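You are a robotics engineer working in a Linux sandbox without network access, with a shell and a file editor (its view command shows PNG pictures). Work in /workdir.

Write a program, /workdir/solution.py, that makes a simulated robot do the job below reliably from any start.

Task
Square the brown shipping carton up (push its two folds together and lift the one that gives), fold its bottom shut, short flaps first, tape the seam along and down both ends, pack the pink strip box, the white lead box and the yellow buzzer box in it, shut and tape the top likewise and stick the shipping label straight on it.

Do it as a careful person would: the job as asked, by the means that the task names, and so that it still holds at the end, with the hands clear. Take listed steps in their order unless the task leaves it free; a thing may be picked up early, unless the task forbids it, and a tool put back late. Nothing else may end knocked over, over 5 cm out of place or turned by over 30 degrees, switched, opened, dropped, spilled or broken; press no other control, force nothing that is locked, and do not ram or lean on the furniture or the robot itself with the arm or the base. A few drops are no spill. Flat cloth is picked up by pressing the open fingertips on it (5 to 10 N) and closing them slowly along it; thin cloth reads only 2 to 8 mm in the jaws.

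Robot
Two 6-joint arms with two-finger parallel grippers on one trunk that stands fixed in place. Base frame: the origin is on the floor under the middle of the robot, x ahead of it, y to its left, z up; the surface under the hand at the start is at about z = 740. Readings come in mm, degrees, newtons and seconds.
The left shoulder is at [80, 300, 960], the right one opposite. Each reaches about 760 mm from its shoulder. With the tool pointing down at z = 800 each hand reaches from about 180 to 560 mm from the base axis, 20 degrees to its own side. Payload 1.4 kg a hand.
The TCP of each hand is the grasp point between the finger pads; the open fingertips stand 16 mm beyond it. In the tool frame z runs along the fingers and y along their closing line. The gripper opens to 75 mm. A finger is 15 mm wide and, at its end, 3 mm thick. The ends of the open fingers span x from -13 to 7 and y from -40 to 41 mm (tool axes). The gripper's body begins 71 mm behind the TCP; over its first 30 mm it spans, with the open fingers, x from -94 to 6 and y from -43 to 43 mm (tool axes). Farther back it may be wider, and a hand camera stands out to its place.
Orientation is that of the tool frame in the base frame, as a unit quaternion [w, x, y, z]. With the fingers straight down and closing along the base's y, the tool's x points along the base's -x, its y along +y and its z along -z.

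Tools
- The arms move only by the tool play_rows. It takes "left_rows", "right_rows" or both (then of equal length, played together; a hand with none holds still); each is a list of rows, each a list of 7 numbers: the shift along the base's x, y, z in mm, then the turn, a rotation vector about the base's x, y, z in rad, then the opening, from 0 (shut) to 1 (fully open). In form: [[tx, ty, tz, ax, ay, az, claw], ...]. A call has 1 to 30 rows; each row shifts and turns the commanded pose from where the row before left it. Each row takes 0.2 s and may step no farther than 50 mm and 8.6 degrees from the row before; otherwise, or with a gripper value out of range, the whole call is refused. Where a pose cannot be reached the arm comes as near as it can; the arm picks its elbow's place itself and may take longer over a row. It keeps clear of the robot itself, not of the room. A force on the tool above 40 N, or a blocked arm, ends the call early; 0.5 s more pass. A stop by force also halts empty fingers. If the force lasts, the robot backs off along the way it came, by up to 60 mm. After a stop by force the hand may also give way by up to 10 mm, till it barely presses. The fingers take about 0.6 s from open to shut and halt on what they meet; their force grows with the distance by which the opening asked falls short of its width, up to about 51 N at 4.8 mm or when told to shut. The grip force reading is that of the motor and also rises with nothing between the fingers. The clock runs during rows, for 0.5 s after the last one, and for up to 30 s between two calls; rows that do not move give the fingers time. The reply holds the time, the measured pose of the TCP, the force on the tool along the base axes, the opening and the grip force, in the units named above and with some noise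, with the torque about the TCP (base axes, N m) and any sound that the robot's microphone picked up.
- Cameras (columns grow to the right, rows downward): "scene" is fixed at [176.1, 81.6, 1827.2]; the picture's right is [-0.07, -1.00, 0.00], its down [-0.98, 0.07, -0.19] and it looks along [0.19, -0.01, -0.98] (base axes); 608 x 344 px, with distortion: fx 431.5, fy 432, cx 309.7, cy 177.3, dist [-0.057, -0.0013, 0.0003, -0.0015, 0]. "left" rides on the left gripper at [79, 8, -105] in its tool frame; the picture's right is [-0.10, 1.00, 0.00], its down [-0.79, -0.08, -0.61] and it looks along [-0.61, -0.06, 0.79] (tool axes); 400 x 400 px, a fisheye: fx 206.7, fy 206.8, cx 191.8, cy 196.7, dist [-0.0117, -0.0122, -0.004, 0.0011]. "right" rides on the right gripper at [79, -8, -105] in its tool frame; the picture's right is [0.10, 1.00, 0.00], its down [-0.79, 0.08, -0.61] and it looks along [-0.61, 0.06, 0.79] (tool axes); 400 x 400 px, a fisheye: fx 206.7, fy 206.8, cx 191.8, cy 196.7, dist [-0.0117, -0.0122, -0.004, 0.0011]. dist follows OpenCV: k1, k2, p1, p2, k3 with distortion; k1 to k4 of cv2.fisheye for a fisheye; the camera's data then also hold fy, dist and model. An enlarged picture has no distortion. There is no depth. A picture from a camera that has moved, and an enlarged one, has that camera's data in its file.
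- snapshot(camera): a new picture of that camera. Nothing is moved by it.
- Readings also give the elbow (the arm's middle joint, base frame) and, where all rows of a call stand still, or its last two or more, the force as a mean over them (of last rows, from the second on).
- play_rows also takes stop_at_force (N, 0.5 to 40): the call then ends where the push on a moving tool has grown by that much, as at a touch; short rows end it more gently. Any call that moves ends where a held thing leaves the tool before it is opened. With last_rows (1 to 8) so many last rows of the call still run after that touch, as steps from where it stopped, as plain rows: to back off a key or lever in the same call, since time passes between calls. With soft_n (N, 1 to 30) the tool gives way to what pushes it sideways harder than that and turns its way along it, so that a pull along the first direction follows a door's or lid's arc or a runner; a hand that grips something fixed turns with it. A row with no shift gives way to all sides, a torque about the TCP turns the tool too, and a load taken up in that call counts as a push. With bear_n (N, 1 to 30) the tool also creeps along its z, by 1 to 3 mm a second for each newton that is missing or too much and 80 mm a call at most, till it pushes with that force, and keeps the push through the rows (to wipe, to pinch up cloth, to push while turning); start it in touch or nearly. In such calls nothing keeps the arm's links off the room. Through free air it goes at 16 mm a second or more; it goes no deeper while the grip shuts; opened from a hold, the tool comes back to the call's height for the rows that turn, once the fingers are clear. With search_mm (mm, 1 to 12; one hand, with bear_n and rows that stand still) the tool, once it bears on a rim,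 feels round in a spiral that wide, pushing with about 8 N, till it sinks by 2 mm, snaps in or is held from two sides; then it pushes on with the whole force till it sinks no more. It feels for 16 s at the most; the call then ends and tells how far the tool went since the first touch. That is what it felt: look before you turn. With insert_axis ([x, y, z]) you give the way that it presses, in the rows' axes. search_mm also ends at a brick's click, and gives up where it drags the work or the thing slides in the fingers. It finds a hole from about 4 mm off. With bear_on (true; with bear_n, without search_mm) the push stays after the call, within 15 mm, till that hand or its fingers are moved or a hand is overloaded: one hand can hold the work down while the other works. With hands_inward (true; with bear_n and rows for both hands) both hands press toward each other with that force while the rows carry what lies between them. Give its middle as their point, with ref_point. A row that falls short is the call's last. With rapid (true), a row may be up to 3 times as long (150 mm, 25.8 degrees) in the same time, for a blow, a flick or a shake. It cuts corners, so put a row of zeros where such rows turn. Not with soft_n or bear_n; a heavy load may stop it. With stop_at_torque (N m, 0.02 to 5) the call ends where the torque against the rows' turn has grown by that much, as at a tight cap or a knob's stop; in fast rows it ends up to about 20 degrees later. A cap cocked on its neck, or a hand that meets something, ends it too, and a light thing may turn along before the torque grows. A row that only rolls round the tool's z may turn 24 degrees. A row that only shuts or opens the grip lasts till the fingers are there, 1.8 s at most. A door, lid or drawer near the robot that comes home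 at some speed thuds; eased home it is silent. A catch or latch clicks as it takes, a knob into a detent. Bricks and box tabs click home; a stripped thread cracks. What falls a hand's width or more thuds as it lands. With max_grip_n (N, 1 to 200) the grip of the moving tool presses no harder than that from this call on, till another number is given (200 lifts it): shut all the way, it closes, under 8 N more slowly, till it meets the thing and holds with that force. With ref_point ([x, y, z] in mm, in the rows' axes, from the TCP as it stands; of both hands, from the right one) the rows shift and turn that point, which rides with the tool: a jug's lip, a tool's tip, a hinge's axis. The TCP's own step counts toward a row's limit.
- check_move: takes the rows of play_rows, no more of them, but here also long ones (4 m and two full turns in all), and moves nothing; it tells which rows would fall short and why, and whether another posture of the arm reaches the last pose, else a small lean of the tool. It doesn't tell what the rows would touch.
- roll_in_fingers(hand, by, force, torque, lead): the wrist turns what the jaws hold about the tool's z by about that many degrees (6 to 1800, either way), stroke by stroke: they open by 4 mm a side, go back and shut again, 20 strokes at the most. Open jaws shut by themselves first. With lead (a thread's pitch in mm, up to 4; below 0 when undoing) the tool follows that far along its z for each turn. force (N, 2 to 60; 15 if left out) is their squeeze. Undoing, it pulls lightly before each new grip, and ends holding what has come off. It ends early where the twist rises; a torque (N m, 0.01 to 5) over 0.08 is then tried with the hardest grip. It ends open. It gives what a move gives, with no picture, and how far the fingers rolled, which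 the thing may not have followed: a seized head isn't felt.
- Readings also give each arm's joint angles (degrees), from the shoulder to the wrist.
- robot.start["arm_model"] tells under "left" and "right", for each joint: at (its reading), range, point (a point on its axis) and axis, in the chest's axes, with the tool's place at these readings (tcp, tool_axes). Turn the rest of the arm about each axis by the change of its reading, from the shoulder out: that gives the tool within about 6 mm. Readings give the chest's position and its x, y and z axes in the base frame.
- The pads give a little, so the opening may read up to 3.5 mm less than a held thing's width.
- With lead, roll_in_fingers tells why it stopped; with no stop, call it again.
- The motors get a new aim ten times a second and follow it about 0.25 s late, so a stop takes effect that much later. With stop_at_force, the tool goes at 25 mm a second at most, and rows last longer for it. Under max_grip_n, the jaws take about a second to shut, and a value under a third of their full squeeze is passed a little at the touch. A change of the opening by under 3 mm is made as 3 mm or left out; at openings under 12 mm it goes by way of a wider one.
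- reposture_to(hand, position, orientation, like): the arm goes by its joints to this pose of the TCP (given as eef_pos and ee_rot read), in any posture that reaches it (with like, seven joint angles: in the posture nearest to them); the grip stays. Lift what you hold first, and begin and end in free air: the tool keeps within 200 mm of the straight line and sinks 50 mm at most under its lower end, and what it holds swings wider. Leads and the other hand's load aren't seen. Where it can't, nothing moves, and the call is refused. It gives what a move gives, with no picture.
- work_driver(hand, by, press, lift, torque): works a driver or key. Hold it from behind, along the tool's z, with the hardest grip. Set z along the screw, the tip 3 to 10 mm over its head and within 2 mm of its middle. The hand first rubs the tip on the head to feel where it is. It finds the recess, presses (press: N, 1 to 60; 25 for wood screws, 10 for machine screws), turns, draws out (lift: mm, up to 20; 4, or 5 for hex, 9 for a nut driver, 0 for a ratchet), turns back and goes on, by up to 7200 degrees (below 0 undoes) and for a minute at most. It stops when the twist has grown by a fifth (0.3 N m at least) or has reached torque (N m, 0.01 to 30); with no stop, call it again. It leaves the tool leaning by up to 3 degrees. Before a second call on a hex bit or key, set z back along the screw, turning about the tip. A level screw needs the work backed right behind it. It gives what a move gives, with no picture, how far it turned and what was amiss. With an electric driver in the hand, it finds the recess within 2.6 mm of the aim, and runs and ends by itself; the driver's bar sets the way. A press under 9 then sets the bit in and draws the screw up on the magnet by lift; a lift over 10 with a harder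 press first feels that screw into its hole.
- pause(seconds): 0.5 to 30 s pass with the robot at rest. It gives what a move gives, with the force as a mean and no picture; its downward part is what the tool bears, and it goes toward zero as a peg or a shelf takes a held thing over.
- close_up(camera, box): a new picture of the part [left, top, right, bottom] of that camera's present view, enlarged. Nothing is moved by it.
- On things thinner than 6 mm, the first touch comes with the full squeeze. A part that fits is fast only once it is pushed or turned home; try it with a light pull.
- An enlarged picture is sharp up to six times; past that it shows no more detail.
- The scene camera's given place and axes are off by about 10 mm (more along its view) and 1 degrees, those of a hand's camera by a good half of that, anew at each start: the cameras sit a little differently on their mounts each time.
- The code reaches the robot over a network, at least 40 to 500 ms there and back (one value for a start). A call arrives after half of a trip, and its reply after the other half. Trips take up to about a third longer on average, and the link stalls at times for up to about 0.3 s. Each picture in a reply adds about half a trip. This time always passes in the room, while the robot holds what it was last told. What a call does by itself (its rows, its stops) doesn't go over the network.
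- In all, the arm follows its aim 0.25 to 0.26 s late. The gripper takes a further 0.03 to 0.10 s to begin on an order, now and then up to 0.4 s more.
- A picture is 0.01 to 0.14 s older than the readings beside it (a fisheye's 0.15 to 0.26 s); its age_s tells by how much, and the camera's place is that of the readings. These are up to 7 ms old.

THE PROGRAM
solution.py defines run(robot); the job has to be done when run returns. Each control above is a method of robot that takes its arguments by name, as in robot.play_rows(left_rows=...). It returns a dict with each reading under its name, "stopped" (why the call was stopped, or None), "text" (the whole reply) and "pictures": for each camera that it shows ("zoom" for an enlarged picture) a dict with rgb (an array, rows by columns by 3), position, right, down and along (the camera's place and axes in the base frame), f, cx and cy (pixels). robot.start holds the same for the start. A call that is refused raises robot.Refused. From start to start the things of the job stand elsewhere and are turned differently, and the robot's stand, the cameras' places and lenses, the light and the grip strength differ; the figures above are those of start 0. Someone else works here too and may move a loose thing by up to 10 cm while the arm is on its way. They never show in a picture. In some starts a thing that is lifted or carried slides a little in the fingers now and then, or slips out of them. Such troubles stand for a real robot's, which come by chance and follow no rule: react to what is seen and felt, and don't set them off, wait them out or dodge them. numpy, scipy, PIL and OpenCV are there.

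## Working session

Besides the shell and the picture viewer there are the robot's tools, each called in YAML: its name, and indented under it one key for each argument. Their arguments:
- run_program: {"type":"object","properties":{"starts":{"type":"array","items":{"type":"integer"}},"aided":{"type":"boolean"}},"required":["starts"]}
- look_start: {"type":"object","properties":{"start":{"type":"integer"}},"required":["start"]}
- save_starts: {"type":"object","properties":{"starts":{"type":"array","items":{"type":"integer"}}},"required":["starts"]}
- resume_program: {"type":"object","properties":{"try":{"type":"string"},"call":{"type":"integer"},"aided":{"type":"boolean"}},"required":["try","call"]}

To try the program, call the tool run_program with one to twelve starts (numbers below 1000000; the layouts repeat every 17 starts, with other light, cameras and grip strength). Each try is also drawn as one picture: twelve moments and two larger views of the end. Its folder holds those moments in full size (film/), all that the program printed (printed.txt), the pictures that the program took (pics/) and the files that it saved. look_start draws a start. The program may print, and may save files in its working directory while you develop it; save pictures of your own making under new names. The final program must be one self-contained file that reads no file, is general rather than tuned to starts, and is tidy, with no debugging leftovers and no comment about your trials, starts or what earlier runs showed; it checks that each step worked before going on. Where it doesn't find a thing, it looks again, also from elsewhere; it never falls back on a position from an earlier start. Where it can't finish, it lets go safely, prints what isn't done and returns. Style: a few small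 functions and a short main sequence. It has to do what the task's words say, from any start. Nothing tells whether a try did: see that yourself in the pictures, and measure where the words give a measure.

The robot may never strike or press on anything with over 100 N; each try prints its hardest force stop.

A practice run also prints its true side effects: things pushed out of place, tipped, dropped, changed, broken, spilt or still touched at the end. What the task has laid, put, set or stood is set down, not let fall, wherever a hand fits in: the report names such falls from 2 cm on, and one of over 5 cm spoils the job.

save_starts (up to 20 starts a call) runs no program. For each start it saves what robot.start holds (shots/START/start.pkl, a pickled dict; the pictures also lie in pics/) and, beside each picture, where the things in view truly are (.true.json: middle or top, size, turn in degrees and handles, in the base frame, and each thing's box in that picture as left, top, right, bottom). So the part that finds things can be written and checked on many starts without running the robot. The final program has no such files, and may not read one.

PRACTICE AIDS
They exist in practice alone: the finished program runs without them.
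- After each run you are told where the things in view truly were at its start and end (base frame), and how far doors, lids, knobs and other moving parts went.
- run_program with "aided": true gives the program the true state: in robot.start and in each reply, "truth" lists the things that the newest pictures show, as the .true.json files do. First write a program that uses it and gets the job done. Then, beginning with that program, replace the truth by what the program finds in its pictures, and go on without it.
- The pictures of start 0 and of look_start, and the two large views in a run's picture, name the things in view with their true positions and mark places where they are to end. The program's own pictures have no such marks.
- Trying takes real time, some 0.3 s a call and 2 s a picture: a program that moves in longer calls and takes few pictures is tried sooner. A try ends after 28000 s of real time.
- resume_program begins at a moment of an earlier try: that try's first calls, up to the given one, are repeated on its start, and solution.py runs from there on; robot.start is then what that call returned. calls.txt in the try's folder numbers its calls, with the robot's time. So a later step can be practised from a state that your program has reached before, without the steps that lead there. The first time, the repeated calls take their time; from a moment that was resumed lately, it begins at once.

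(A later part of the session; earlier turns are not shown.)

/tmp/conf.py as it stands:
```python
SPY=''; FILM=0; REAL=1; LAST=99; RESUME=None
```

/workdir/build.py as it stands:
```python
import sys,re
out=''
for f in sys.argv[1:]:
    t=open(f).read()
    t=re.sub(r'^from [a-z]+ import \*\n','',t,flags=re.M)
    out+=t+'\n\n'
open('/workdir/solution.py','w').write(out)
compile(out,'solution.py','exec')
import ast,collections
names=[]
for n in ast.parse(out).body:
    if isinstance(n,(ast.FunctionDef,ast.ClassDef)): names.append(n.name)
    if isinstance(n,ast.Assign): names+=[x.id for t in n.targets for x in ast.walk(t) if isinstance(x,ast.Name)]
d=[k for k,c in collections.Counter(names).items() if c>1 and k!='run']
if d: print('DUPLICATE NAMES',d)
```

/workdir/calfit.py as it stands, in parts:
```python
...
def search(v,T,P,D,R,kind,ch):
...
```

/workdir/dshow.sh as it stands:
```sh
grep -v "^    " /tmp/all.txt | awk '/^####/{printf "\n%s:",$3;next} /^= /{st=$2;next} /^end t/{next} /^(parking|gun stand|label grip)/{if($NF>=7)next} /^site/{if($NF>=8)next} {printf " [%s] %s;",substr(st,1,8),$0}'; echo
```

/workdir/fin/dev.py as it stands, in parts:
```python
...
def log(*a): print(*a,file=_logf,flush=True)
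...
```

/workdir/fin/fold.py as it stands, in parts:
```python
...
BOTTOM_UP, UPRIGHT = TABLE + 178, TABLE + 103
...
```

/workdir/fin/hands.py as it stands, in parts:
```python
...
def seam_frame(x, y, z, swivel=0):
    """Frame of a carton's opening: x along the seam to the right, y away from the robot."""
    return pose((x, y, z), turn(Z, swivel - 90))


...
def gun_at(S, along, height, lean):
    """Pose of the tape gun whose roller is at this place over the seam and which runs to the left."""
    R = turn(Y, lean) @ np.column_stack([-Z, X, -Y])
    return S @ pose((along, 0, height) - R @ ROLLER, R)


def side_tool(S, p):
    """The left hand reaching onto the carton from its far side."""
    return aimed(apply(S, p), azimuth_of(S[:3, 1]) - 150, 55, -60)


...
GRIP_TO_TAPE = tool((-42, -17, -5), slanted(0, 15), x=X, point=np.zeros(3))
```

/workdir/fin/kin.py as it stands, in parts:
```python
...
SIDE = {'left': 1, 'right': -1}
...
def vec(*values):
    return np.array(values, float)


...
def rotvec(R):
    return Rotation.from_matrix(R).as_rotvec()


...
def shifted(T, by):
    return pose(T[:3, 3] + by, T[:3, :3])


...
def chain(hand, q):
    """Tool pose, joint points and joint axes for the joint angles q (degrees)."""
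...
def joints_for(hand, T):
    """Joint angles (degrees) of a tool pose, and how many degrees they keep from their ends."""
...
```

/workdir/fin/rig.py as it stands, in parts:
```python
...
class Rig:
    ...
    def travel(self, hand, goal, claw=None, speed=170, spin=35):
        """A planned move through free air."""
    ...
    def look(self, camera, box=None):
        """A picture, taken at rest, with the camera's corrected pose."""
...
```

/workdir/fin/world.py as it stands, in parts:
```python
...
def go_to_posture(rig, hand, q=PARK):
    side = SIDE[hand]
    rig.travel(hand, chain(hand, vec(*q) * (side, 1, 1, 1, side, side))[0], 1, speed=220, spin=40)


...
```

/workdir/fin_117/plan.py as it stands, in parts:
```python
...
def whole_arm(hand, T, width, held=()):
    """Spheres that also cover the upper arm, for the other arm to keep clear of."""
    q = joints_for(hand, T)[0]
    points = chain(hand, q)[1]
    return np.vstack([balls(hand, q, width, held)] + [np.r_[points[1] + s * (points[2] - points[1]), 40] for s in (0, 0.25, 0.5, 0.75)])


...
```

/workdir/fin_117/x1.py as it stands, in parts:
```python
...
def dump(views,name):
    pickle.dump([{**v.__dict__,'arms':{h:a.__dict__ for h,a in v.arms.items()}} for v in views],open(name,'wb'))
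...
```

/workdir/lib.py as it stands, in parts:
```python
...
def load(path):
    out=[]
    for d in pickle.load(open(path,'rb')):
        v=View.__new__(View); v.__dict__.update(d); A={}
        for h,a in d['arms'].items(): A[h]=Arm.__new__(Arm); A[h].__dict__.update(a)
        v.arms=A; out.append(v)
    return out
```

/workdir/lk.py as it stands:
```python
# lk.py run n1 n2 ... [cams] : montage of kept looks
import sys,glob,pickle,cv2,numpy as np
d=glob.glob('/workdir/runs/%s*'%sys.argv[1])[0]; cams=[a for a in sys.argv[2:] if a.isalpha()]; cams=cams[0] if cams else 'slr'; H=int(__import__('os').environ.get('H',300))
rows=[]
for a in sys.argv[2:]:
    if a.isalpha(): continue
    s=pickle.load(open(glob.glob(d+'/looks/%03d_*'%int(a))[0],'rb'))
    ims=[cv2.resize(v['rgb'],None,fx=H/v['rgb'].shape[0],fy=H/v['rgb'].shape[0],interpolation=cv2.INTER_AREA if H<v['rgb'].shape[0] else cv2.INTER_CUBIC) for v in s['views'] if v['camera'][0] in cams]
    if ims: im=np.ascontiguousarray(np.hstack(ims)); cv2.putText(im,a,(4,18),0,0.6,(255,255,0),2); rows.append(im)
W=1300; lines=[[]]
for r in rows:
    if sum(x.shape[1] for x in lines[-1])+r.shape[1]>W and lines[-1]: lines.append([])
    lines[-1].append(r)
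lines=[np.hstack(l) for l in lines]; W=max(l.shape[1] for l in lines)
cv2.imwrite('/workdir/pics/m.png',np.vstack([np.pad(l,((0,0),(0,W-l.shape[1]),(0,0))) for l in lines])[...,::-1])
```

```bash
cd /workdir && cat > /tmp/a.py <<'E'
import sys; sys.path.insert(0,'/workdir/fin')
import builtins; builtins.log=print
from job import *
import re,glob
np.set_printoptions(precision=1,suppress=True,linewidth=200)
def nums(s): return np.array([float(x) for x in s.split()])
for run in sorted(glob.glob('/workdir/runs/119_*')):
    L=None; out=[]
    for line in open(run+'/trace.txt'):
        m=re.search(r'\| l q \[(.*?)\] trail \[(.*?)\].*?w (\S+)',line)
        if m: L=nums(m[1])+nums(m[2]); Lw=float(m[3]); Lq=nums(m[1])
        m=re.search(r'\| r q \[(.*?)\] trail \[(.*?)\]',line)
        if m and 'run_gun' in line and L is not None:
            R=nums(m[1])+nums(m[2])
            A=whole_arm('right',chain('right',R)[0],22); B=whole_arm('left',chain('left',L)[0],Lw)
            d=np.linalg.norm(A[:,None,:3]-B[:,:3],axis=2)-A[:,3:]-B[:,3]; i,j=np.unravel_index(d.argmin(),d.shape)
            out.append((d.min(),line.split()[0],i,j,A[i],B[j]))
    out.sort(key=lambda o:o[0])
    if out: print(run[-2:],*['%.0f call %s %d %d %s %s'%o for o in out[:1]], [(round(o[0]),o[1]) for o in out[:8]])
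E
python3 /tmp/a.py; awk '$1>=511 && $1<=516' runs/119_start33/trace.txt | cut -c1-170
```

```text
17 47 call 416 0 31 [ 185.2  128.1 1038.2    8. ] [ 237.5  207.2 1041.8   40. ] [(47, '416'), (50, '415'), (51, '424'), (70, '414'), (70, '423'), (71, '418'), (71, '417'), (76, '419')]
19 68 call 673 0 27 [ 211.3   81.5 1112.6    8. ] [ 261.   185.8 1118.5   40. ] [(68, '673'), (81, '684'), (81, '674'), (90, '675'), (94, '672'), (96, '676'), (97, '678'), (99, '683')]
20 34 call 885 0 31 [222.6 135.8 967.3   8. ] [254.5 207.2 991.3  40. ] [(34, '885'), (34, '893'), (35, '884'), (44, '883'), (60, '892'), (61, '886'), (62, '887'), (65, '888')]
21 52 call 481 0 31 [ 198.2  115.1 1033.3    8. ] [ 232.1  207.7 1052.    40. ] [(52, '481'), (54, '480'), (60, '479'), (62, '489'), (73, '478'), (77, '477'), (78, '482'), (80, '488')]
24 43 call 489 0 31 [ 203.5  124.1 1027.8    8. ] [ 228.8  206.8 1056.6   40. ] [(43, '489'), (44, '488'), (45, '487'), (52, '497'), (56, '486'), (59, '899'), (64, '485'), (65, '898')]
25 22 call 862 0 31 [221.8 144.4 977.2   8. ] [ 251.   204.  1000.8   40. ] [(22, '862'), (25, '863'), (26, '467'), (28, '871'), (28, '466'), (30, '861'), (39, '475'), (46, '864')]
26 53 call 446 0 27 [ 196.7   91.6 1084.3    8. ] [ 251.6  169.8 1117.8   40. ] [(53, '446'), (55, '1848'), (57, '445'), (59, '1849'), (63, '444'), (64, '1850'), (67, '447'), (69, '458')]
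30 37 call 884 0 31 [ 219.7  120.7 1022.5    8. ] [ 237.7  202.3 1036.1   40. ] [(37, '884'), (41, '883'), (44, '478'), (44, '477'), (44, '479'), (48, '487'), (55, '476'), (59, '894')]
32 46 call 800 0 26 [ 260.4   72.6 1081.5    8. ] [ 327.2  138.2 1084.5   40. ] [(46, '800'), (47, '801'), (50, '791'), (54, '790'), (61, '796'), (63, '1217'), (65, '1216'), (66, '795')]
33 30 call 903 0 27 [ 273.9   80.4 1035.4    8. ] [ 289.4  156.1 1042.5   40. ] [(30, '903'), (41, '902'), (44, '515'), (44, '906'), (45, '914'), (45, '526'), (46, '514'), (56, '908')]
511 t581.4 12 move<firm<run_gun | r q [ 65.  -17.8 122.9   3.6 -28.5 -17.5] trail [ 0.6  1.4 -0.5 -0.9 -0.5  0. ] F [ 0.1 -3.3 -0.9] w 21.8 g 58 
512 t583.4 7 move<lay_tape<tape_seam | l q [-32.1  60.6  30.8  65.2 -52.    4.1] trail [ 0.   0.3  1.3 -1.8  0.7 -1.4] F [-6.4  4.2 -1.2] w 0.0 g 40 
513 t584.7 4 move<lay_tape<tape_seam | l q [-32.   58.2  41.1  58.6 -50.8   3.2] trail [-0.1  4.   4.2  0.3  9.6  1.7] F [ 4.2 -1.7 15.3] w 0.0 g 40 
514 t586.1 4 move<firm<run_gun | r q [ 71.5 -14.  121.5   2.5 -36.4 -20.4] trail [ 0.7  1.2 -0.2 -1.8  0.   0.3] F [-0.8 -4.2 -0.6] w 21.8 g 58 
515 t587.5 6 move<firm<run_gun | r q [ 76.2 -10.8 120.8   1.6 -40.2 -21.9] trail [ 4.2  3.2 -4.1 -6.1 -8.  -6.7] F [-0.5 -2.3 -3.7] w 21.8 g 59 
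516 t588.2 2 send<move<firm | r q [ 76.2 -10.8 120.8   1.6 -40.2 -21.9] trail [ 4.2  3.2 -4.1 -6.1 -8.  -6.7] F [ 0.9 -2.2 -3.7] w 21.8 g 58 
```

```bash
cd /workdir && cat > fin/x2.py <<'E'
def rows_to(rig,hand,T,n=12):
    arm=rig.arms[hand]; a,b=joints_for(hand,arm.sent)[0],joints_for(hand,T)[0]
    P=[arm.sent]+[chain(hand,a+(b-a)*s)[0] for s in np.linspace(0,1,n+1)[1:]]
    return [np.r_[B[:3,3]-A[:3,3],rotvec(B[:3,:3]@A[:3,:3].T),0.3].tolist() for A,B in zip(P,P[1:])]
def run(robot):
    rig=Rig(robot); rig.blocks={}
    for h in SIDE: go_to_posture(rig,h)
    rig.travel('right',chain('right',vec(60,-20,124,8,-30,-16))[0],0.3)
    def probe():
        for q in ([76,-10,120,1,-40,-22],[80.4,-7.6,116.7,-4.5,-48,-28.6],[87.8,9,126.2,-22.7,-65.7,-49.2],[87,1.4,117,-12,-52.6,-35.7]):
            try: t=robot.check_move(right_rows=rows_to(rig,'right',chain('right',vec(*q))[0],4))['text']
            except Exception as e: t=str(e)
            log(q,t[:260].replace('\n',' / '))
    probe()
    rig.travel('left',chain('left',vec(-32,58.2,41.1,58.6,-50.8,3.2))[0],0)
    probe()
    rig.look('scene'); rig.look('left'); rig.look('right')
E
python3 build.py fin/{kin,cam,plan,rig,mask,cal,see,things,carton,hands,track,world,handle,fold,job,dev,x2}.py /tmp/conf.py
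```

```text
(no output)
```

run_program:
  starts: [33]
  aided: true

```text
start 33: the program ran to its end; ended at 12 s after 16 calls; force stops 0; side effects: none; picture: runs/121_start33/film.png
truly, at the start (base frame, mm): pink strip box middle [240.0, 113.0, 758.0], turned -9.0 degrees; brown shipping carton inside top [403.0, -188.0, 818.0], turned -177.0 degrees; white lead box middle [399.0, 237.0, 759.0], turned 1.0 degrees; yellow buzzer box middle [512.0, 153.0, 757.0], turned 44.0 degrees; shipping label middle [455.0, -450.0, 815.0], turned -90.0 degrees; brown shipping carton back wall middle [255.0, -240.0, 751.0], turned to 178.0 degrees (shut 90.0, open 0.0); brown shipping carton back top flap middle [259.0, -329.0, 751.0], turned to 0.0 degrees (shut 90.0, open 0.0); brown shipping carton back bottom flap middle [251.0, -151.0, 751.0], turned to 0.0 degrees (shut 90.0, open 0.0); brown shipping carton front top flap middle [409.0, -322.0, 742.0], turned to 0.0 degrees (shut 90.0, open 0.0); brown shipping carton left wall middle [440.0, -231.0, 748.0], turned to 2.0 degrees (shut 90.0, open 0.0); brown shipping carton left top flap middle [444.0, -316.0, 748.0], turned to 0.0 degrees (shut 90.0, open 0.0); brown shipping carton front bottom flap middle [401.0, -144.0, 742.0], turned to 0.0 degrees (shut 90.0, open 0.0); brown shipping carton left bottom flap middle [436.0, -147.0, 748.0], turned to 0.0 degrees (shut 90.0, open 0.0); label feeder middle [481.0, -450.0, 777.0], turned -90.0 degrees; red tape gun middle [344.0, -576.0, 769.0], turned 10.0 degrees; leaflet middle [669.0, -130.0, 873.0], turned -90.0 degrees
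truly, at the end (base frame, mm): pink strip box middle [240.0, 113.0, 758.0], turned -9.0 degrees; brown shipping carton inside top [403.0, -188.0, 818.0], turned -177.0 degrees; white lead box middle [399.0, 237.0, 759.0], turned 1.0 degrees; yellow buzzer box middle [512.0, 153.0, 757.0], turned 44.0 degrees; shipping label middle [455.0, -450.0, 815.0], turned -90.0 degrees; brown shipping carton left bottom flap middle [436.0, -147.0, 748.0], turned to 0.0 degrees (shut 90.0, open 0.0); brown shipping carton front bottom flap middle [401.0, -144.0, 742.0], turned to 0.0 degrees (shut 90.0, open 0.0); brown shipping carton left wall middle [440.0, -231.0, 748.0], turned to 2.0 degrees (shut 90.0, open 0.0); leaflet middle [669.0, -130.0, 873.0], turned -90.0 degrees; brown shipping carton back bottom flap middle [251.0, -151.0, 751.0], turned to 0.0 degrees (shut 90.0, open 0.0); brown shipping carton left top flap middle [444.0, -316.0, 748.0], turned to 0.0 degrees (shut 90.0, open 0.0); brown shipping carton right bottom flap middle [216.0, -157.0, 744.0], turned to -0.0 degrees (shut 90.0, open 0.0); brown shipping carton back wall middle [255.0, -240.0, 751.0], turned to 178.0 degrees (shut 90.0, open 0.0); brown shipping carton front top flap middle [409.0, -322.0, 742.0], turned to 0.0 degrees (shut 90.0, open 0.0); brown shipping carton back top flap middle [259.0, -329.0, 751.0], turned to 0.0 degrees (shut 90.0, open 0.0); label feeder middle [481.0, -450.0, 777.0], turned -90.0 degrees
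truly, parts that move: brown shipping carton back wall turns from 90 (shut) to 0 (open) degrees: 178 at the start, 178 to 178 on the way, 178 at the end; brown shipping carton back top flap turns from 90 (shut) to 0 (open) degrees: 0 at the start, 0 to 0 on the way, 0 at the end; brown shipping carton back bottom flap turns from 90 (shut) to 0 (open) degrees: 0 at the start, 0 to 0 on the way, 0 at the end; brown shipping carton front top flap turns from 90 (shut) to 0 (open) degrees: 0 at the start, 0 to 0 on the way, 0 at the end; brown shipping carton left wall turns from 90 (shut) to 0 (open) degrees: 2 at the start, 2 to 2 on the way, 2 at the end; brown shipping carton left top flap turns from 90 (shut) to 0 (open) degrees: 0 at the start, 0 to 0 on the way, 0 at the end; brown shipping carton front bottom flap turns from 90 (shut) to 0 (open) degrees: 0 at the start, 0 to 0 on the way, 0 at the end; brown shipping carton left bottom flap turns from 90 (shut) to 0 (open) degrees: 0 at the start, 0 to 0 on the way, 0 at the end
```

```bash
cd /workdir && cat runs/121_start33/log.txt | cut -c1-330; H=380 python3 lk.py 119_start33 38 39
```

```text
[76, -10, 120, 1, -40, -22] every row is in reach
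[80.4, -7.6, 116.7, -4.5, -48, -28.6] every row is in reach
[87.8, 9, 126.2, -22.7, -65.7, -49.2] every row is in reach
[87, 1.4, 117, -12, -52.6, -35.7] every row is in reach
[76, -10, 120, 1, -40, -22] every row is in reach
[80.4, -7.6, 116.7, -4.5, -48, -28.6] right hand would fall short: row 4 (row 4: the arm would meet the other arm; short by 8.0 mm and 1.0 degrees; no clear posture reaches the last pose from here)
[87.8, 9, 126.2, -22.7, -65.7, -49.2] every row is in reach
[87, 1.4, 117, -12, -52.6, -35.7] every row is in reach
```

View /workdir/pics/m.png

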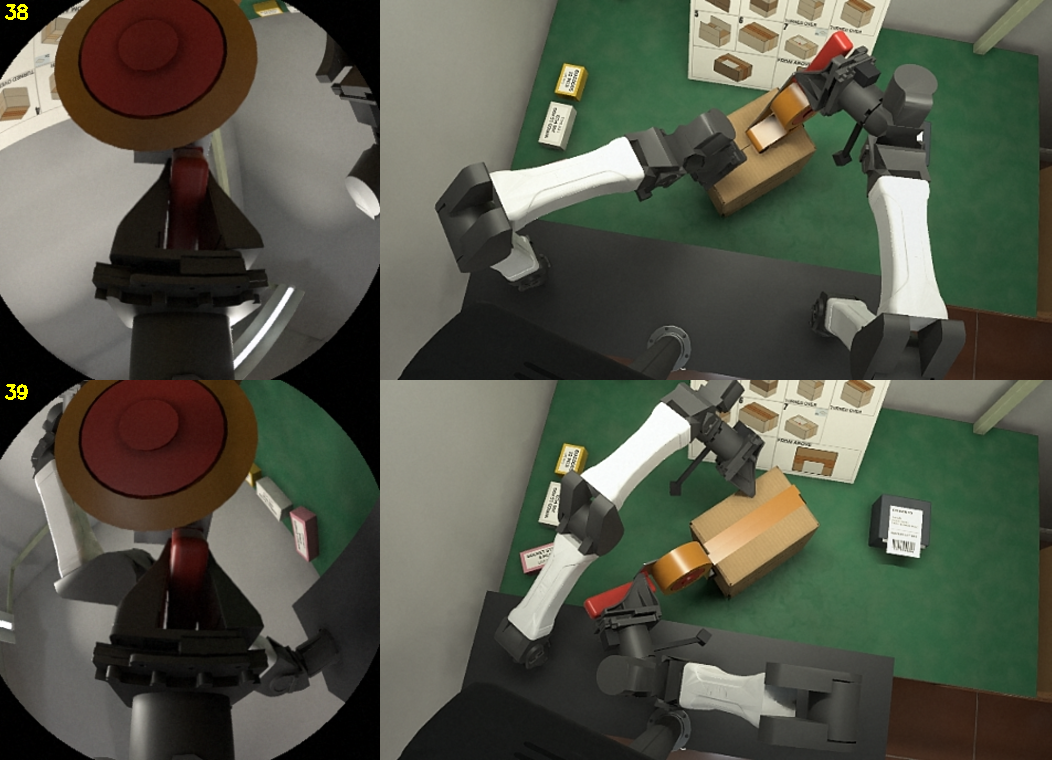

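```bash
cd /workdir && cat > fin/x2.py <<'E'
def rows_to(rig,hand,T,n=12):
    arm=rig.arms[hand]; a,b=joints_for(hand,arm.sent)[0],joints_for(hand,T)[0]
    P=[arm.sent]+[chain(hand,a+(b-a)*s)[0] for s in np.linspace(0,1,n+1)[1:]]
    return [np.r_[B[:3,3]-A[:3,3],rotvec(B[:3,:3]@A[:3,:3].T),0.3 if hand=='right' else 0].tolist() for A,B in zip(P,P[1:])]
def run(robot):
    rig=Rig(robot); rig.blocks={}
    for h in SIDE: go_to_posture(rig,h)
    rig.travel('right',chain('right',vec(40,-20,124,8,-10,-10))[0],0.3)
    out=[]
    for z,x,y,sw in ((BOTTOM_UP,380,-80,45),(UPRIGHT,390,-80,45),(BOTTOM_UP,420,-60,37),(UPRIGHT,420,-100,53)):
        S=seam_frame(x,y,z,sw)
        rig.travel('left',side_tool(S,(40,50,0)),0)
        for dx,dy,dz in itertools.product((0,25,50),(0,25,50),(0,)):
          for step in ((-104,14,-30),(-120,22,-38),(-138,16,-48),(-138,-16,-55)):
            T=shifted(gun_at(S,*step)@GRIP_TO_TAPE,(dx,dy,dz))
            try: t=robot.check_move(right_rows=rows_to(rig,'right',T,1))['text']
            except Exception as e: t=str(e)
            out.append((rig.arms['left'].q.copy(),joints_for('right',T)[0],t))
    pickle.dump(out,open('probe.pkl','wb'))
E
python3 build.py fin/{kin,cam,plan,rig,mask,cal,see,things,carton,hands,track,world,handle,fold,job,dev,x2}.py /tmp/conf.py
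```

```text
(no output)
```

run_program:
  starts: [17]
  aided: true

```text
start 17: the program ran to its end; ended at 62 s after 151 calls; force stops 0; side effects: none; picture: runs/122_start17/film.png
truly, at the start (base frame, mm): pink strip box middle [420.0, 270.0, 758.0], turned 171.0 degrees; brown shipping carton inside top [348.0, 84.0, 818.0], turned -87.0 degrees; white lead box middle [317.0, 406.0, 759.0], turned -175.0 degrees; yellow buzzer box middle [477.0, 471.0, 757.0], turned 65.0 degrees; shipping label middle [613.0, -229.0, 815.0], turned -101.0 degrees; brown shipping carton back bottom flap middle [311.0, -68.0, 751.0], turned to 0.0 degrees (shut 90.0, open 0.0); brown shipping carton front bottom flap middle [303.0, 81.0, 742.0], turned to 0.0 degrees (shut 90.0, open 0.0); brown shipping carton back wall middle [400.0, -64.0, 751.0], turned to 178.0 degrees (shut 90.0, open 0.0); brown shipping carton left bottom flap middle [306.0, 117.0, 748.0], turned to 0.0 degrees (shut 90.0, open 0.0); brown shipping carton left wall middle [390.0, 121.0, 748.0], turned to 2.0 degrees (shut 90.0, open 0.0); brown shipping carton left top flap middle [475.0, 126.0, 748.0], turned to 0.0 degrees (shut 90.0, open 0.0); brown shipping carton back top flap middle [489.0, -59.0, 751.0], turned to 0.0 degrees (shut 90.0, open 0.0); brown shipping carton front top flap middle [481.0, 91.0, 742.0], turned to 0.0 degrees (shut 90.0, open 0.0); leaflet middle [710.0, 144.0, 873.0], turned -80.0 degrees
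truly, at the end (base frame, mm): pink strip box middle [420.0, 270.0, 758.0], turned 171.0 degrees; brown shipping carton inside top [348.0, 84.0, 818.0], turned -87.0 degrees; white lead box middle [317.0, 406.0, 759.0], turned -175.0 degrees; yellow buzzer box middle [477.0, 471.0, 757.0], turned 65.0 degrees; shipping label middle [613.0, -229.0, 815.0], turned -101.0 degrees; brown shipping carton back top flap middle [489.0, -59.0, 751.0], turned to 0.0 degrees (shut 90.0, open 0.0); brown shipping carton back wall middle [400.0, -64.0, 751.0], turned to 178.0 degrees (shut 90.0, open 0.0); brown shipping carton back bottom flap middle [311.0, -68.0, 751.0], turned to 0.0 degrees (shut 90.0, open 0.0); brown shipping carton front top flap middle [481.0, 91.0, 742.0], turned to 0.0 degrees (shut 90.0, open 0.0); brown shipping carton left top flap middle [475.0, 126.0, 748.0], turned to 0.0 degrees (shut 90.0, open 0.0); label feeder middle [638.0, -234.0, 777.0], turned -101.0 degrees; brown shipping carton left wall middle [390.0, 121.0, 748.0], turned to 2.0 degrees (shut 90.0, open 0.0); brown shipping carton front bottom flap middle [303.0, 81.0, 742.0], turned to 0.0 degrees (shut 90.0, open 0.0); brown shipping carton left bottom flap middle [306.0, 117.0, 748.0], turned to 0.0 degrees (shut 90.0, open 0.0); leaflet middle [710.0, 144.0, 873.0], turned -80.0 degrees; red tape gun middle [542.0, -391.0, 769.0], turned -10.0 degrees
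truly, parts that move: brown shipping carton back bottom flap turns from 90 (shut) to 0 (open) degrees: 0 at the start, 0 to 0 on the way, 0 at the end; brown shipping carton front bottom flap turns from 90 (shut) to 0 (open) degrees: 0 at the start, 0 to 0 on the way, 0 at the end; brown shipping carton back wall turns from 90 (shut) to 0 (open) degrees: 178 at the start, 178 to 178 on the way, 178 at the end; brown shipping carton left bottom flap turns from 90 (shut) to 0 (open) degrees: 0 at the start, 0 to 0 on the way, 0 at the end; brown shipping carton left wall turns from 90 (shut) to 0 (open) degrees: 2 at the start, 2 to 2 on the way, 2 at the end; brown shipping carton left top flap turns from 90 (shut) to 0 (open) degrees: 0 at the start, 0 to 0 on the way, 0 at the end; brown shipping carton back top flap turns from 90 (shut) to 0 (open) degrees: 0 at the start, 0 to 0 on the way, 0 at the end; brown shipping carton front top flap turns from 90 (shut) to 0 (open) degrees: 0 at the start, 0 to 0 on the way, 0 at the end
```

```bash
cd /workdir && cat > /tmp/a.py <<'E'
import sys; sys.path.insert(0,'/workdir/fin')
import builtins; builtins.log=print
from job import *
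import re,glob,pickle
np.set_printoptions(precision=0,suppress=True,linewidth=200)
out=[]
for L,R,t in pickle.load(open('/workdir/runs/122_start17/probe.pkl','rb')):
    A=whole_arm('right',chain('right',R)[0],22); B=whole_arm('left',chain('left',L)[0],0)
    d=np.linalg.norm(A[:,None,:3]-B[:,:3],axis=2)-A[:,3:]-B[:,3]; i,j=np.unravel_index(d.argmin(),d.shape)
    m=re.search(r'row \d+: (.*?); short by ([\d.]+)',t)
    out.append((d.min(),i,j,d[:,27].min(),d[:,19].min(),m and (m[1][-10:],m[2])))
for o in sorted(out,key=lambda o:o[0]):
    if o[0]<75: print('%.0f %d %d elbow %.0f'%o[:4],o[5],end=' | ')
print(len(B))
E
python3 /tmp/a.py
```

```text
-50 4 31 elbow -20 (' other arm', '162.0') | -44 8 31 elbow -30 (' other arm', '164.0') | -43 2 31 elbow -8 (' other arm', '159.0') | -42 1 27 elbow -42 (' other arm', '135.0') | -40 3 27 elbow -40 (' other arm', '139.0') | -35 2 31 elbow -18 (' other arm', '128.0') | -29 2 27 elbow -29 (' other arm', '114.0') | -25 1 27 elbow -25 (' other arm', '104.0') | -20 2 27 elbow -20 (' other arm', '114.0') | -18 0 27 elbow -18 (' other arm', '115.0') | -13 1 27 elbow -13 (' other arm', '80.0') | -13 2 27 elbow -13 (' other arm', '138.0') | -11 1 27 elbow -11 (' other arm', '88.0') | -10 2 27 elbow -10 (' other arm', '89.0') | -10 0 27 elbow -10 (' other arm', '90.0') | -8 0 27 elbow -8 (' other arm', '139.0') | -6 0 27 elbow -6 (' other arm', '116.0') | -5 1 26 elbow 5 (' other arm', '67.0') | -5 0 26 elbow 21 (' other arm', '62.0') | -4 1 27 elbow -4 (' other arm', '63.0') | -1 0 26 elbow 10 (' other arm', '86.0') | -0 0 27 elbow -0 (' other arm', '89.0') | 1 0 26 elbow 30 (' other arm', '51.0') | 1 0 31 elbow 15 (' other arm', '41.0') | 1 0 27 elbow 1 (' other arm', '142.0') | 2 0 26 elbow 36 (' other arm', '39.0') | 2 7 31 elbow 14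 (' other arm', '49.0') | 2 2 26 elbow 34 (' other arm', '46.0') | 3 10 30 elbow 56 (' other arm', '18.0') | 4 1 31 elbow 27 (' other arm', '22.0') | 4 0 27 elbow 4 (' other arm', '53.0') | 5 0 25 elbow 50 (' other arm', '19.0') | 5 0 26 elbow 37 (' other arm', '37.0') | 5 6 31 elbow 19 (' other arm', '33.0') | 6 0 26 elbow 18 (' other arm', '66.0') | 6 1 31 elbow 43 None | 7 1 26 elbow 18 (' other arm', '45.0') | 8 0 27 elbow 8 (' other arm', '97.0') | 8 0 26 elbow 9 (' other arm', '91.0') | 10 0 27 elbow 10 (' other arm', '44.0') | 11 0 26 elbow 26 (' other arm', '57.0') | 12 0 26 elbow 46 (' other arm', '26.0') | 12 0 26 elbow 32 (' other arm', '30.0') | 13 0 26 elbow 30 (' other arm', '31.0') | 13 10 30 elbow 32 None | 13 0 27 elbow 13 (' other arm', '38.0') | 13 10 29 elbow 72 None | 14 0 26 elbow 34 (' other arm', '43.0') | 15 0 25 elbow 69 None | 17 1 27 elbow 17 (' other arm', '13.0') | 17 0 27 elbow 17 (' other arm', '73.0') | 17 10 29 elbow 86 None | 17 1 25 elbow 28 (' other arm', '37.0') | 20 1 31 elbow 45 None | 20 6 31 elbow 28 None | 21 0 26 elbow 42 (' other arm', '33.0') | 22 1 26 elbow 31 None | 23 10 30 elbow 64 None | 24 10 31 elbow 34 None | 25 1 26 elbow 38 None | 25 0 31 elbow 31 None | 26 0 26 elbow 61 (' other arm', '7.0') | 26 1 26 elbow 38 None | 27 1 31 elbow 37 None | 28 1 31 elbow 51 None | 28 0 27 elbow 28 (' other arm', '15.0') | 30 0 26 elbow 30 (' other arm', '11.0') | 30 0 26 elbow 33 (' other arm', '47.0') | 30 0 26 elbow 65 None | 30 0 27 elbow 30 None | 32 1 25 elbow 50 None | 33 1 27 elbow 33 None | 33 1 25 elbow 70 None | 33 0 26 elbow 54 None | 33 10 30 elbow 80 None | 34 0 26 elbow 57 None | 34 1 26 elbow 56 None | 35 10 30 elbow 45 None | 35 0 27 elbow 35 None | 37 1 26 elbow 49 None | 37 1 26 elbow 48 None | 37 0 26 elbow 62 ('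 other arm', '8.0') | 39 0 27 elbow 39 None | 41 6 31 elbow 45 None | 41 10 29 elbow 92 None | 42 1 31 elbow 55 None | 42 1 26 elbow 51 None | 42 1 26 elbow 61 None | 43 10 31 elbow 53 None | 45 10 30 elbow 73 None | 46 0 26 elbow 61 None | 46 1 26 elbow 59 None | 47 1 25 elbow 77 None | 47 0 25 elbow 85 None | 47 0 26 elbow 55 None | 48 0 26 elbow 53 None | 48 0 31 elbow 52 None | 49 0 31 elbow 50 None | 51 1 25 elbow 74 None | 52 1 31 elbow 64 None | 53 11 31 elbow 74 None | 53 1 25 elbow 79 None | 53 1 27 elbow 53 None | 53 10 30 elbow 91 None | 55 1 25 elbow 95 None | 55 1 26 elbow 69 None | 55 1 27 elbow 55 None | 56 1 26 elbow 64 None | 56 1 26 elbow 69 None | 57 0 26 elbow 81 None | 57 1 26 elbow 72 None | 57 6 31 elbow 61 None | 58 0 27 elbow 58 None | 59 0 31 elbow 64 None | 60 1 26 elbow 79 None | 63 10 30 elbow 88 None | 63 0 31 elbow 70 None | 63 1 26 elbow 82 None | 65 0 26 elbow 83 None | 65 10 29 elbow 101 None | 66 1 25 elbow 101 None | 68 0 26 elbow 80 None | 69 1 26 elbow 74 None | 71 1 25 elbow 102 None | 71 1 26 elbow 74 None | 74 1 26 elbow 93 None | 75 1 26 elbow 85 None | 75 10 30 elbow 97 None | 32
```

```bash
cd /workdir && cat dry.py dall.sh; grep -h "^site" runs/119_start20/log.txt
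```

```text
import os,sys
os.environ['MODS']='kin cam plan rig mask cal see things carton hands track world handle fold job'
os.environ['OMP_NUM_THREADS']='1'
exec(open('/workdir/L.py').read())
import traceback
np.set_printoptions(precision=0,suppress=True,linewidth=200)
LAY=pickle.load(open('layouts.pkl','rb'))
OUT=[]
def log(*a): OUT.append(' '.join(str(x) for x in a))
def status(*a,**k): pass
def noted(*a): pass
def gunlog(*a): pass
def boxlog(*a): pass
def labellog(*a): pass
class Fake:
    Refused=KeyError
    def __init__(s):
        s.T={h:chain(h,vec(*PARK)*(SIDE[h],1,1,1,SIDE[h],SIDE[h]))[0] for h in SIDE}; s.w=dict.fromkeys(SIDE,75.); s.t=0; s.n=0; s.start=s.rep(); s.rig=None
    def rep(s):
        r={'stopped':None,'text':'','time':s.t}
        for h,T in s.T.items():
            q=joints_for(h,T)[0]; e=SIDE[h]; x,y,z,w=Rotation.from_matrix(T[:3,:3]).as_quat()
            r.update({h+'_eef_pos':T[:3,3],h+'_ee_rot':[w,x,y,z],h+'_grip_width':s.w[h],h+'_wrist_force':[0,0,0],h+'_joint angles':[-e*q[0],q[1],0,q[2],q[3],90+e*q[4],-e*q[5]]})
        return r
    def play_rows(s,left_rows=None,right_rows=None,**o):
        s.n+=1
        for h,rows in (('left',left_rows),('right',right_rows)):
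            for r in rows or []:
                s.T[h]=pose(s.T[h][:3,3]+r[:3],cv2.Rodrigues(np.array(r[3:6]))[0]@s.T[h][:3,:3]); s.w[h]=75*r[6]
            if rows and s.w[h]==0:
                f=sys._getframe(); st=[]
                while f: st.append(f); f=f.f_back
                names=[f.f_code.co_name for f in st]
                if h=='right' and ('tape_seam' in names or 'shift_gun' in names): s.w[h]=20
                elif h=='left' and ('pack' in names or 'clear_site' in names): s.w[h]=53
                else: s.w[h]=3
        s.t+=0.7+0.2*len(left_rows or right_rows); return s.rep()
    def pause(s,seconds): s.t+=seconds; return s.rep()
Rig.settle=lambda *a,**k:None
def arrived(*a): return True
def span(rig): rig.robot.sp=getattr(rig.robot,'sp',400)-20; return rig.robot.sp
Arm.effort=lambda s,q,p: np.zeros(6)
Arm.strain=lambda s: np.zeros(6)
def locate(rig,name): return remember(rig,name,rig.things[name])
def glance(*a): return []
def track(views,guess,loose): return guess,1
def tracked(*a): pass
def keep(*a,**k): pass
DEV={'n':0}
def one(n):
    OUT.clear(); rig=Rig(Fake()); l=LAY[n]; tb=l['table']
    rig.edge=(tb[:3,3]-tb[:3,1]*tb[1,3])[0]; rig.wall=(tb[:3,3]+tb[:3,0]*(400-tb[0,3]))[1]
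    rig.blocks={'wall':(pose((0,rig.wall+500,1000)),(2000,500,1000)),'leaflet':(l['foot']@pose((100,0,130)),vec(100,235,180))}
    for k in FINDERS: remember(rig,k,l[k])
    log('#### layout',n,'edge %.0f wall %.0f'%(rig.edge,rig.wall),'foot',l['foot'][:2,3])
    note_carton(rig,flat_carton(rig.things.pop('flat'))); del rig.blocks['flat']
    for k,(step,_) in enumerate(STEPS):
        if k==0: continue
        t=time.process_time(); m=len(OUT)
        try: step(rig)
        except Failed as e: log('FAILED',e); k=-1
        except Exception: log(traceback.format_exc()[-700:]); k=-1
        if len(OUT)>m: OUT.insert(m,'= %s cpu %.0f t %.0f'%(step.__name__,time.process_time()-t,rig.robot.t))
        if k<0: break
    log('end t %.0f calls %d'%(rig.robot.t,rig.robot.n))
    o=[x for i,x in enumerate(OUT) if not(i and x[:12]==OUT[i-1][:12] and x[0] in 'UT')]
    print('\n'.join(o),flush=True)
if __name__=='__main__':
    for n in sys.argv[1:]: one(int(n))
cd /workdir; (python3 dry.py 0 1 2 3 4 5 6 7 8 > /tmp/a.txt &  python3 dry.py 9 10 11 12 13 14 15 16 > /tmp/b.txt; wait); cat /tmp/a.txt /tmp/b.txt | sed 's/np.float64//; s/array//' | grep -v "^    " | cut -c1-110 > /tmp/all.txt
bash dshow.sh
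site (10, -20, 7) worth 10
site (20, 40, 0) worth 10
site (0, 0, 0) worth 10
site (20, 0, 8) worth 10
site (0, 0, 0) worth 10
site (20, 60, 0) worth 8
site (10, 0, -5) worth 10
site (20, 0, 0) worth 10
site (10, 0, 0) worth 10
```

```bash
cd /workdir; ls; wc -l fin/*.py; cat d.sh; cat build.py
```

```text
L.py
T.py
b.sh
ba.pkl
ba1.py
ba2.py
ba3.py
build.py
c1.py
c2.py
c3.py
cal3.py
cal4.py
calfit.py
calfit2.py
cand.pkl
ck.py
d.sh
dall.sh
des.py
des2.py
dry.py
dshow.sh
fin
fin_117
gh.py
k1.py
k2.py
k3.py
k4.py
lay.py
layouts.pkl
layouts.py
legs.py
lg.sh
lib.py
lk.py
m.sh
m1.py
m2.py
m3.py
mont.py
n1.py
n2.py
n3.py
n4.py
off.py
p_-.pkl
p_g.pkl
p_gB.pkl
p_gL.pkl
p_gb.pkl
p_gf.pkl
p_gs.pkl
pics
q1.py
q2.py
q3.py
runs
shots
show.sh
sm.py
solution.py
src
start0
t1.py
t10.py
t11.py
t12.py
t13.py
t14.py
t15.py
t16.py
t17.py
t18.py
t19.py
t2.py
t3.py
t4.py
t5.py
t6.py
t7.py
t8.py
t9.py
tf.py
tt.py
tv.py
   108 fin/cal.py
    46 fin/cam.py
    76 fin/carton.py
   117 fin/dev.py
   316 fin/fold.py
   213 fin/handle.py
   123 fin/hands.py
   278 fin/job.py
   136 fin/kin.py
    49 fin/mask.py
    71 fin/plan.py
   259 fin/rig.py
   126 fin/see.py
    90 fin/things.py
   115 fin/track.py
   225 fin/world.py
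    22 fin/x1.py
    19 fin/x2.py
  2389 total
# d.sh REAL LAST [run step]
cd /workdir; echo "SPY='$SPY'; FILM=${FILM:-0}; REAL=$1; LAST=$2; RESUME=$([ -n "$3" ] && echo "('$3',$4)" || echo None)" > /tmp/conf.py
python3 build.py fin/{kin,cam,plan,rig,mask,cal,see,things,carton,hands,track,world,handle,fold,job,dev}.py /tmp/conf.py
[ -n "$3" ] && python3 -c "
import pickle; print('resume at call',pickle.load(open('/workdir/runs/$3/ck%02d.pkl'%$4,'rb'))['dev']['n'])"; true
import sys,re
out=''
for f in sys.argv[1:]:
    t=open(f).read()
    t=re.sub(r'^from [a-z]+ import \*\n','',t,flags=re.M)
    out+=t+'\n\n'
open('/workdir/solution.py','w').write(out)
compile(out,'solution.py','exec')
import ast,collections
names=[]
for n in ast.parse(out).body:
    if isinstance(n,(ast.FunctionDef,ast.ClassDef)): names.append(n.name)
    if isinstance(n,ast.Assign): names+=[x.id for t in n.targets for x in ast.walk(t) if isinstance(x,ast.Name)]
d=[k for k,c in collections.Counter(names).items() if c>1 and k!='run']
if d: print('DUPLICATE NAMES',d)
```

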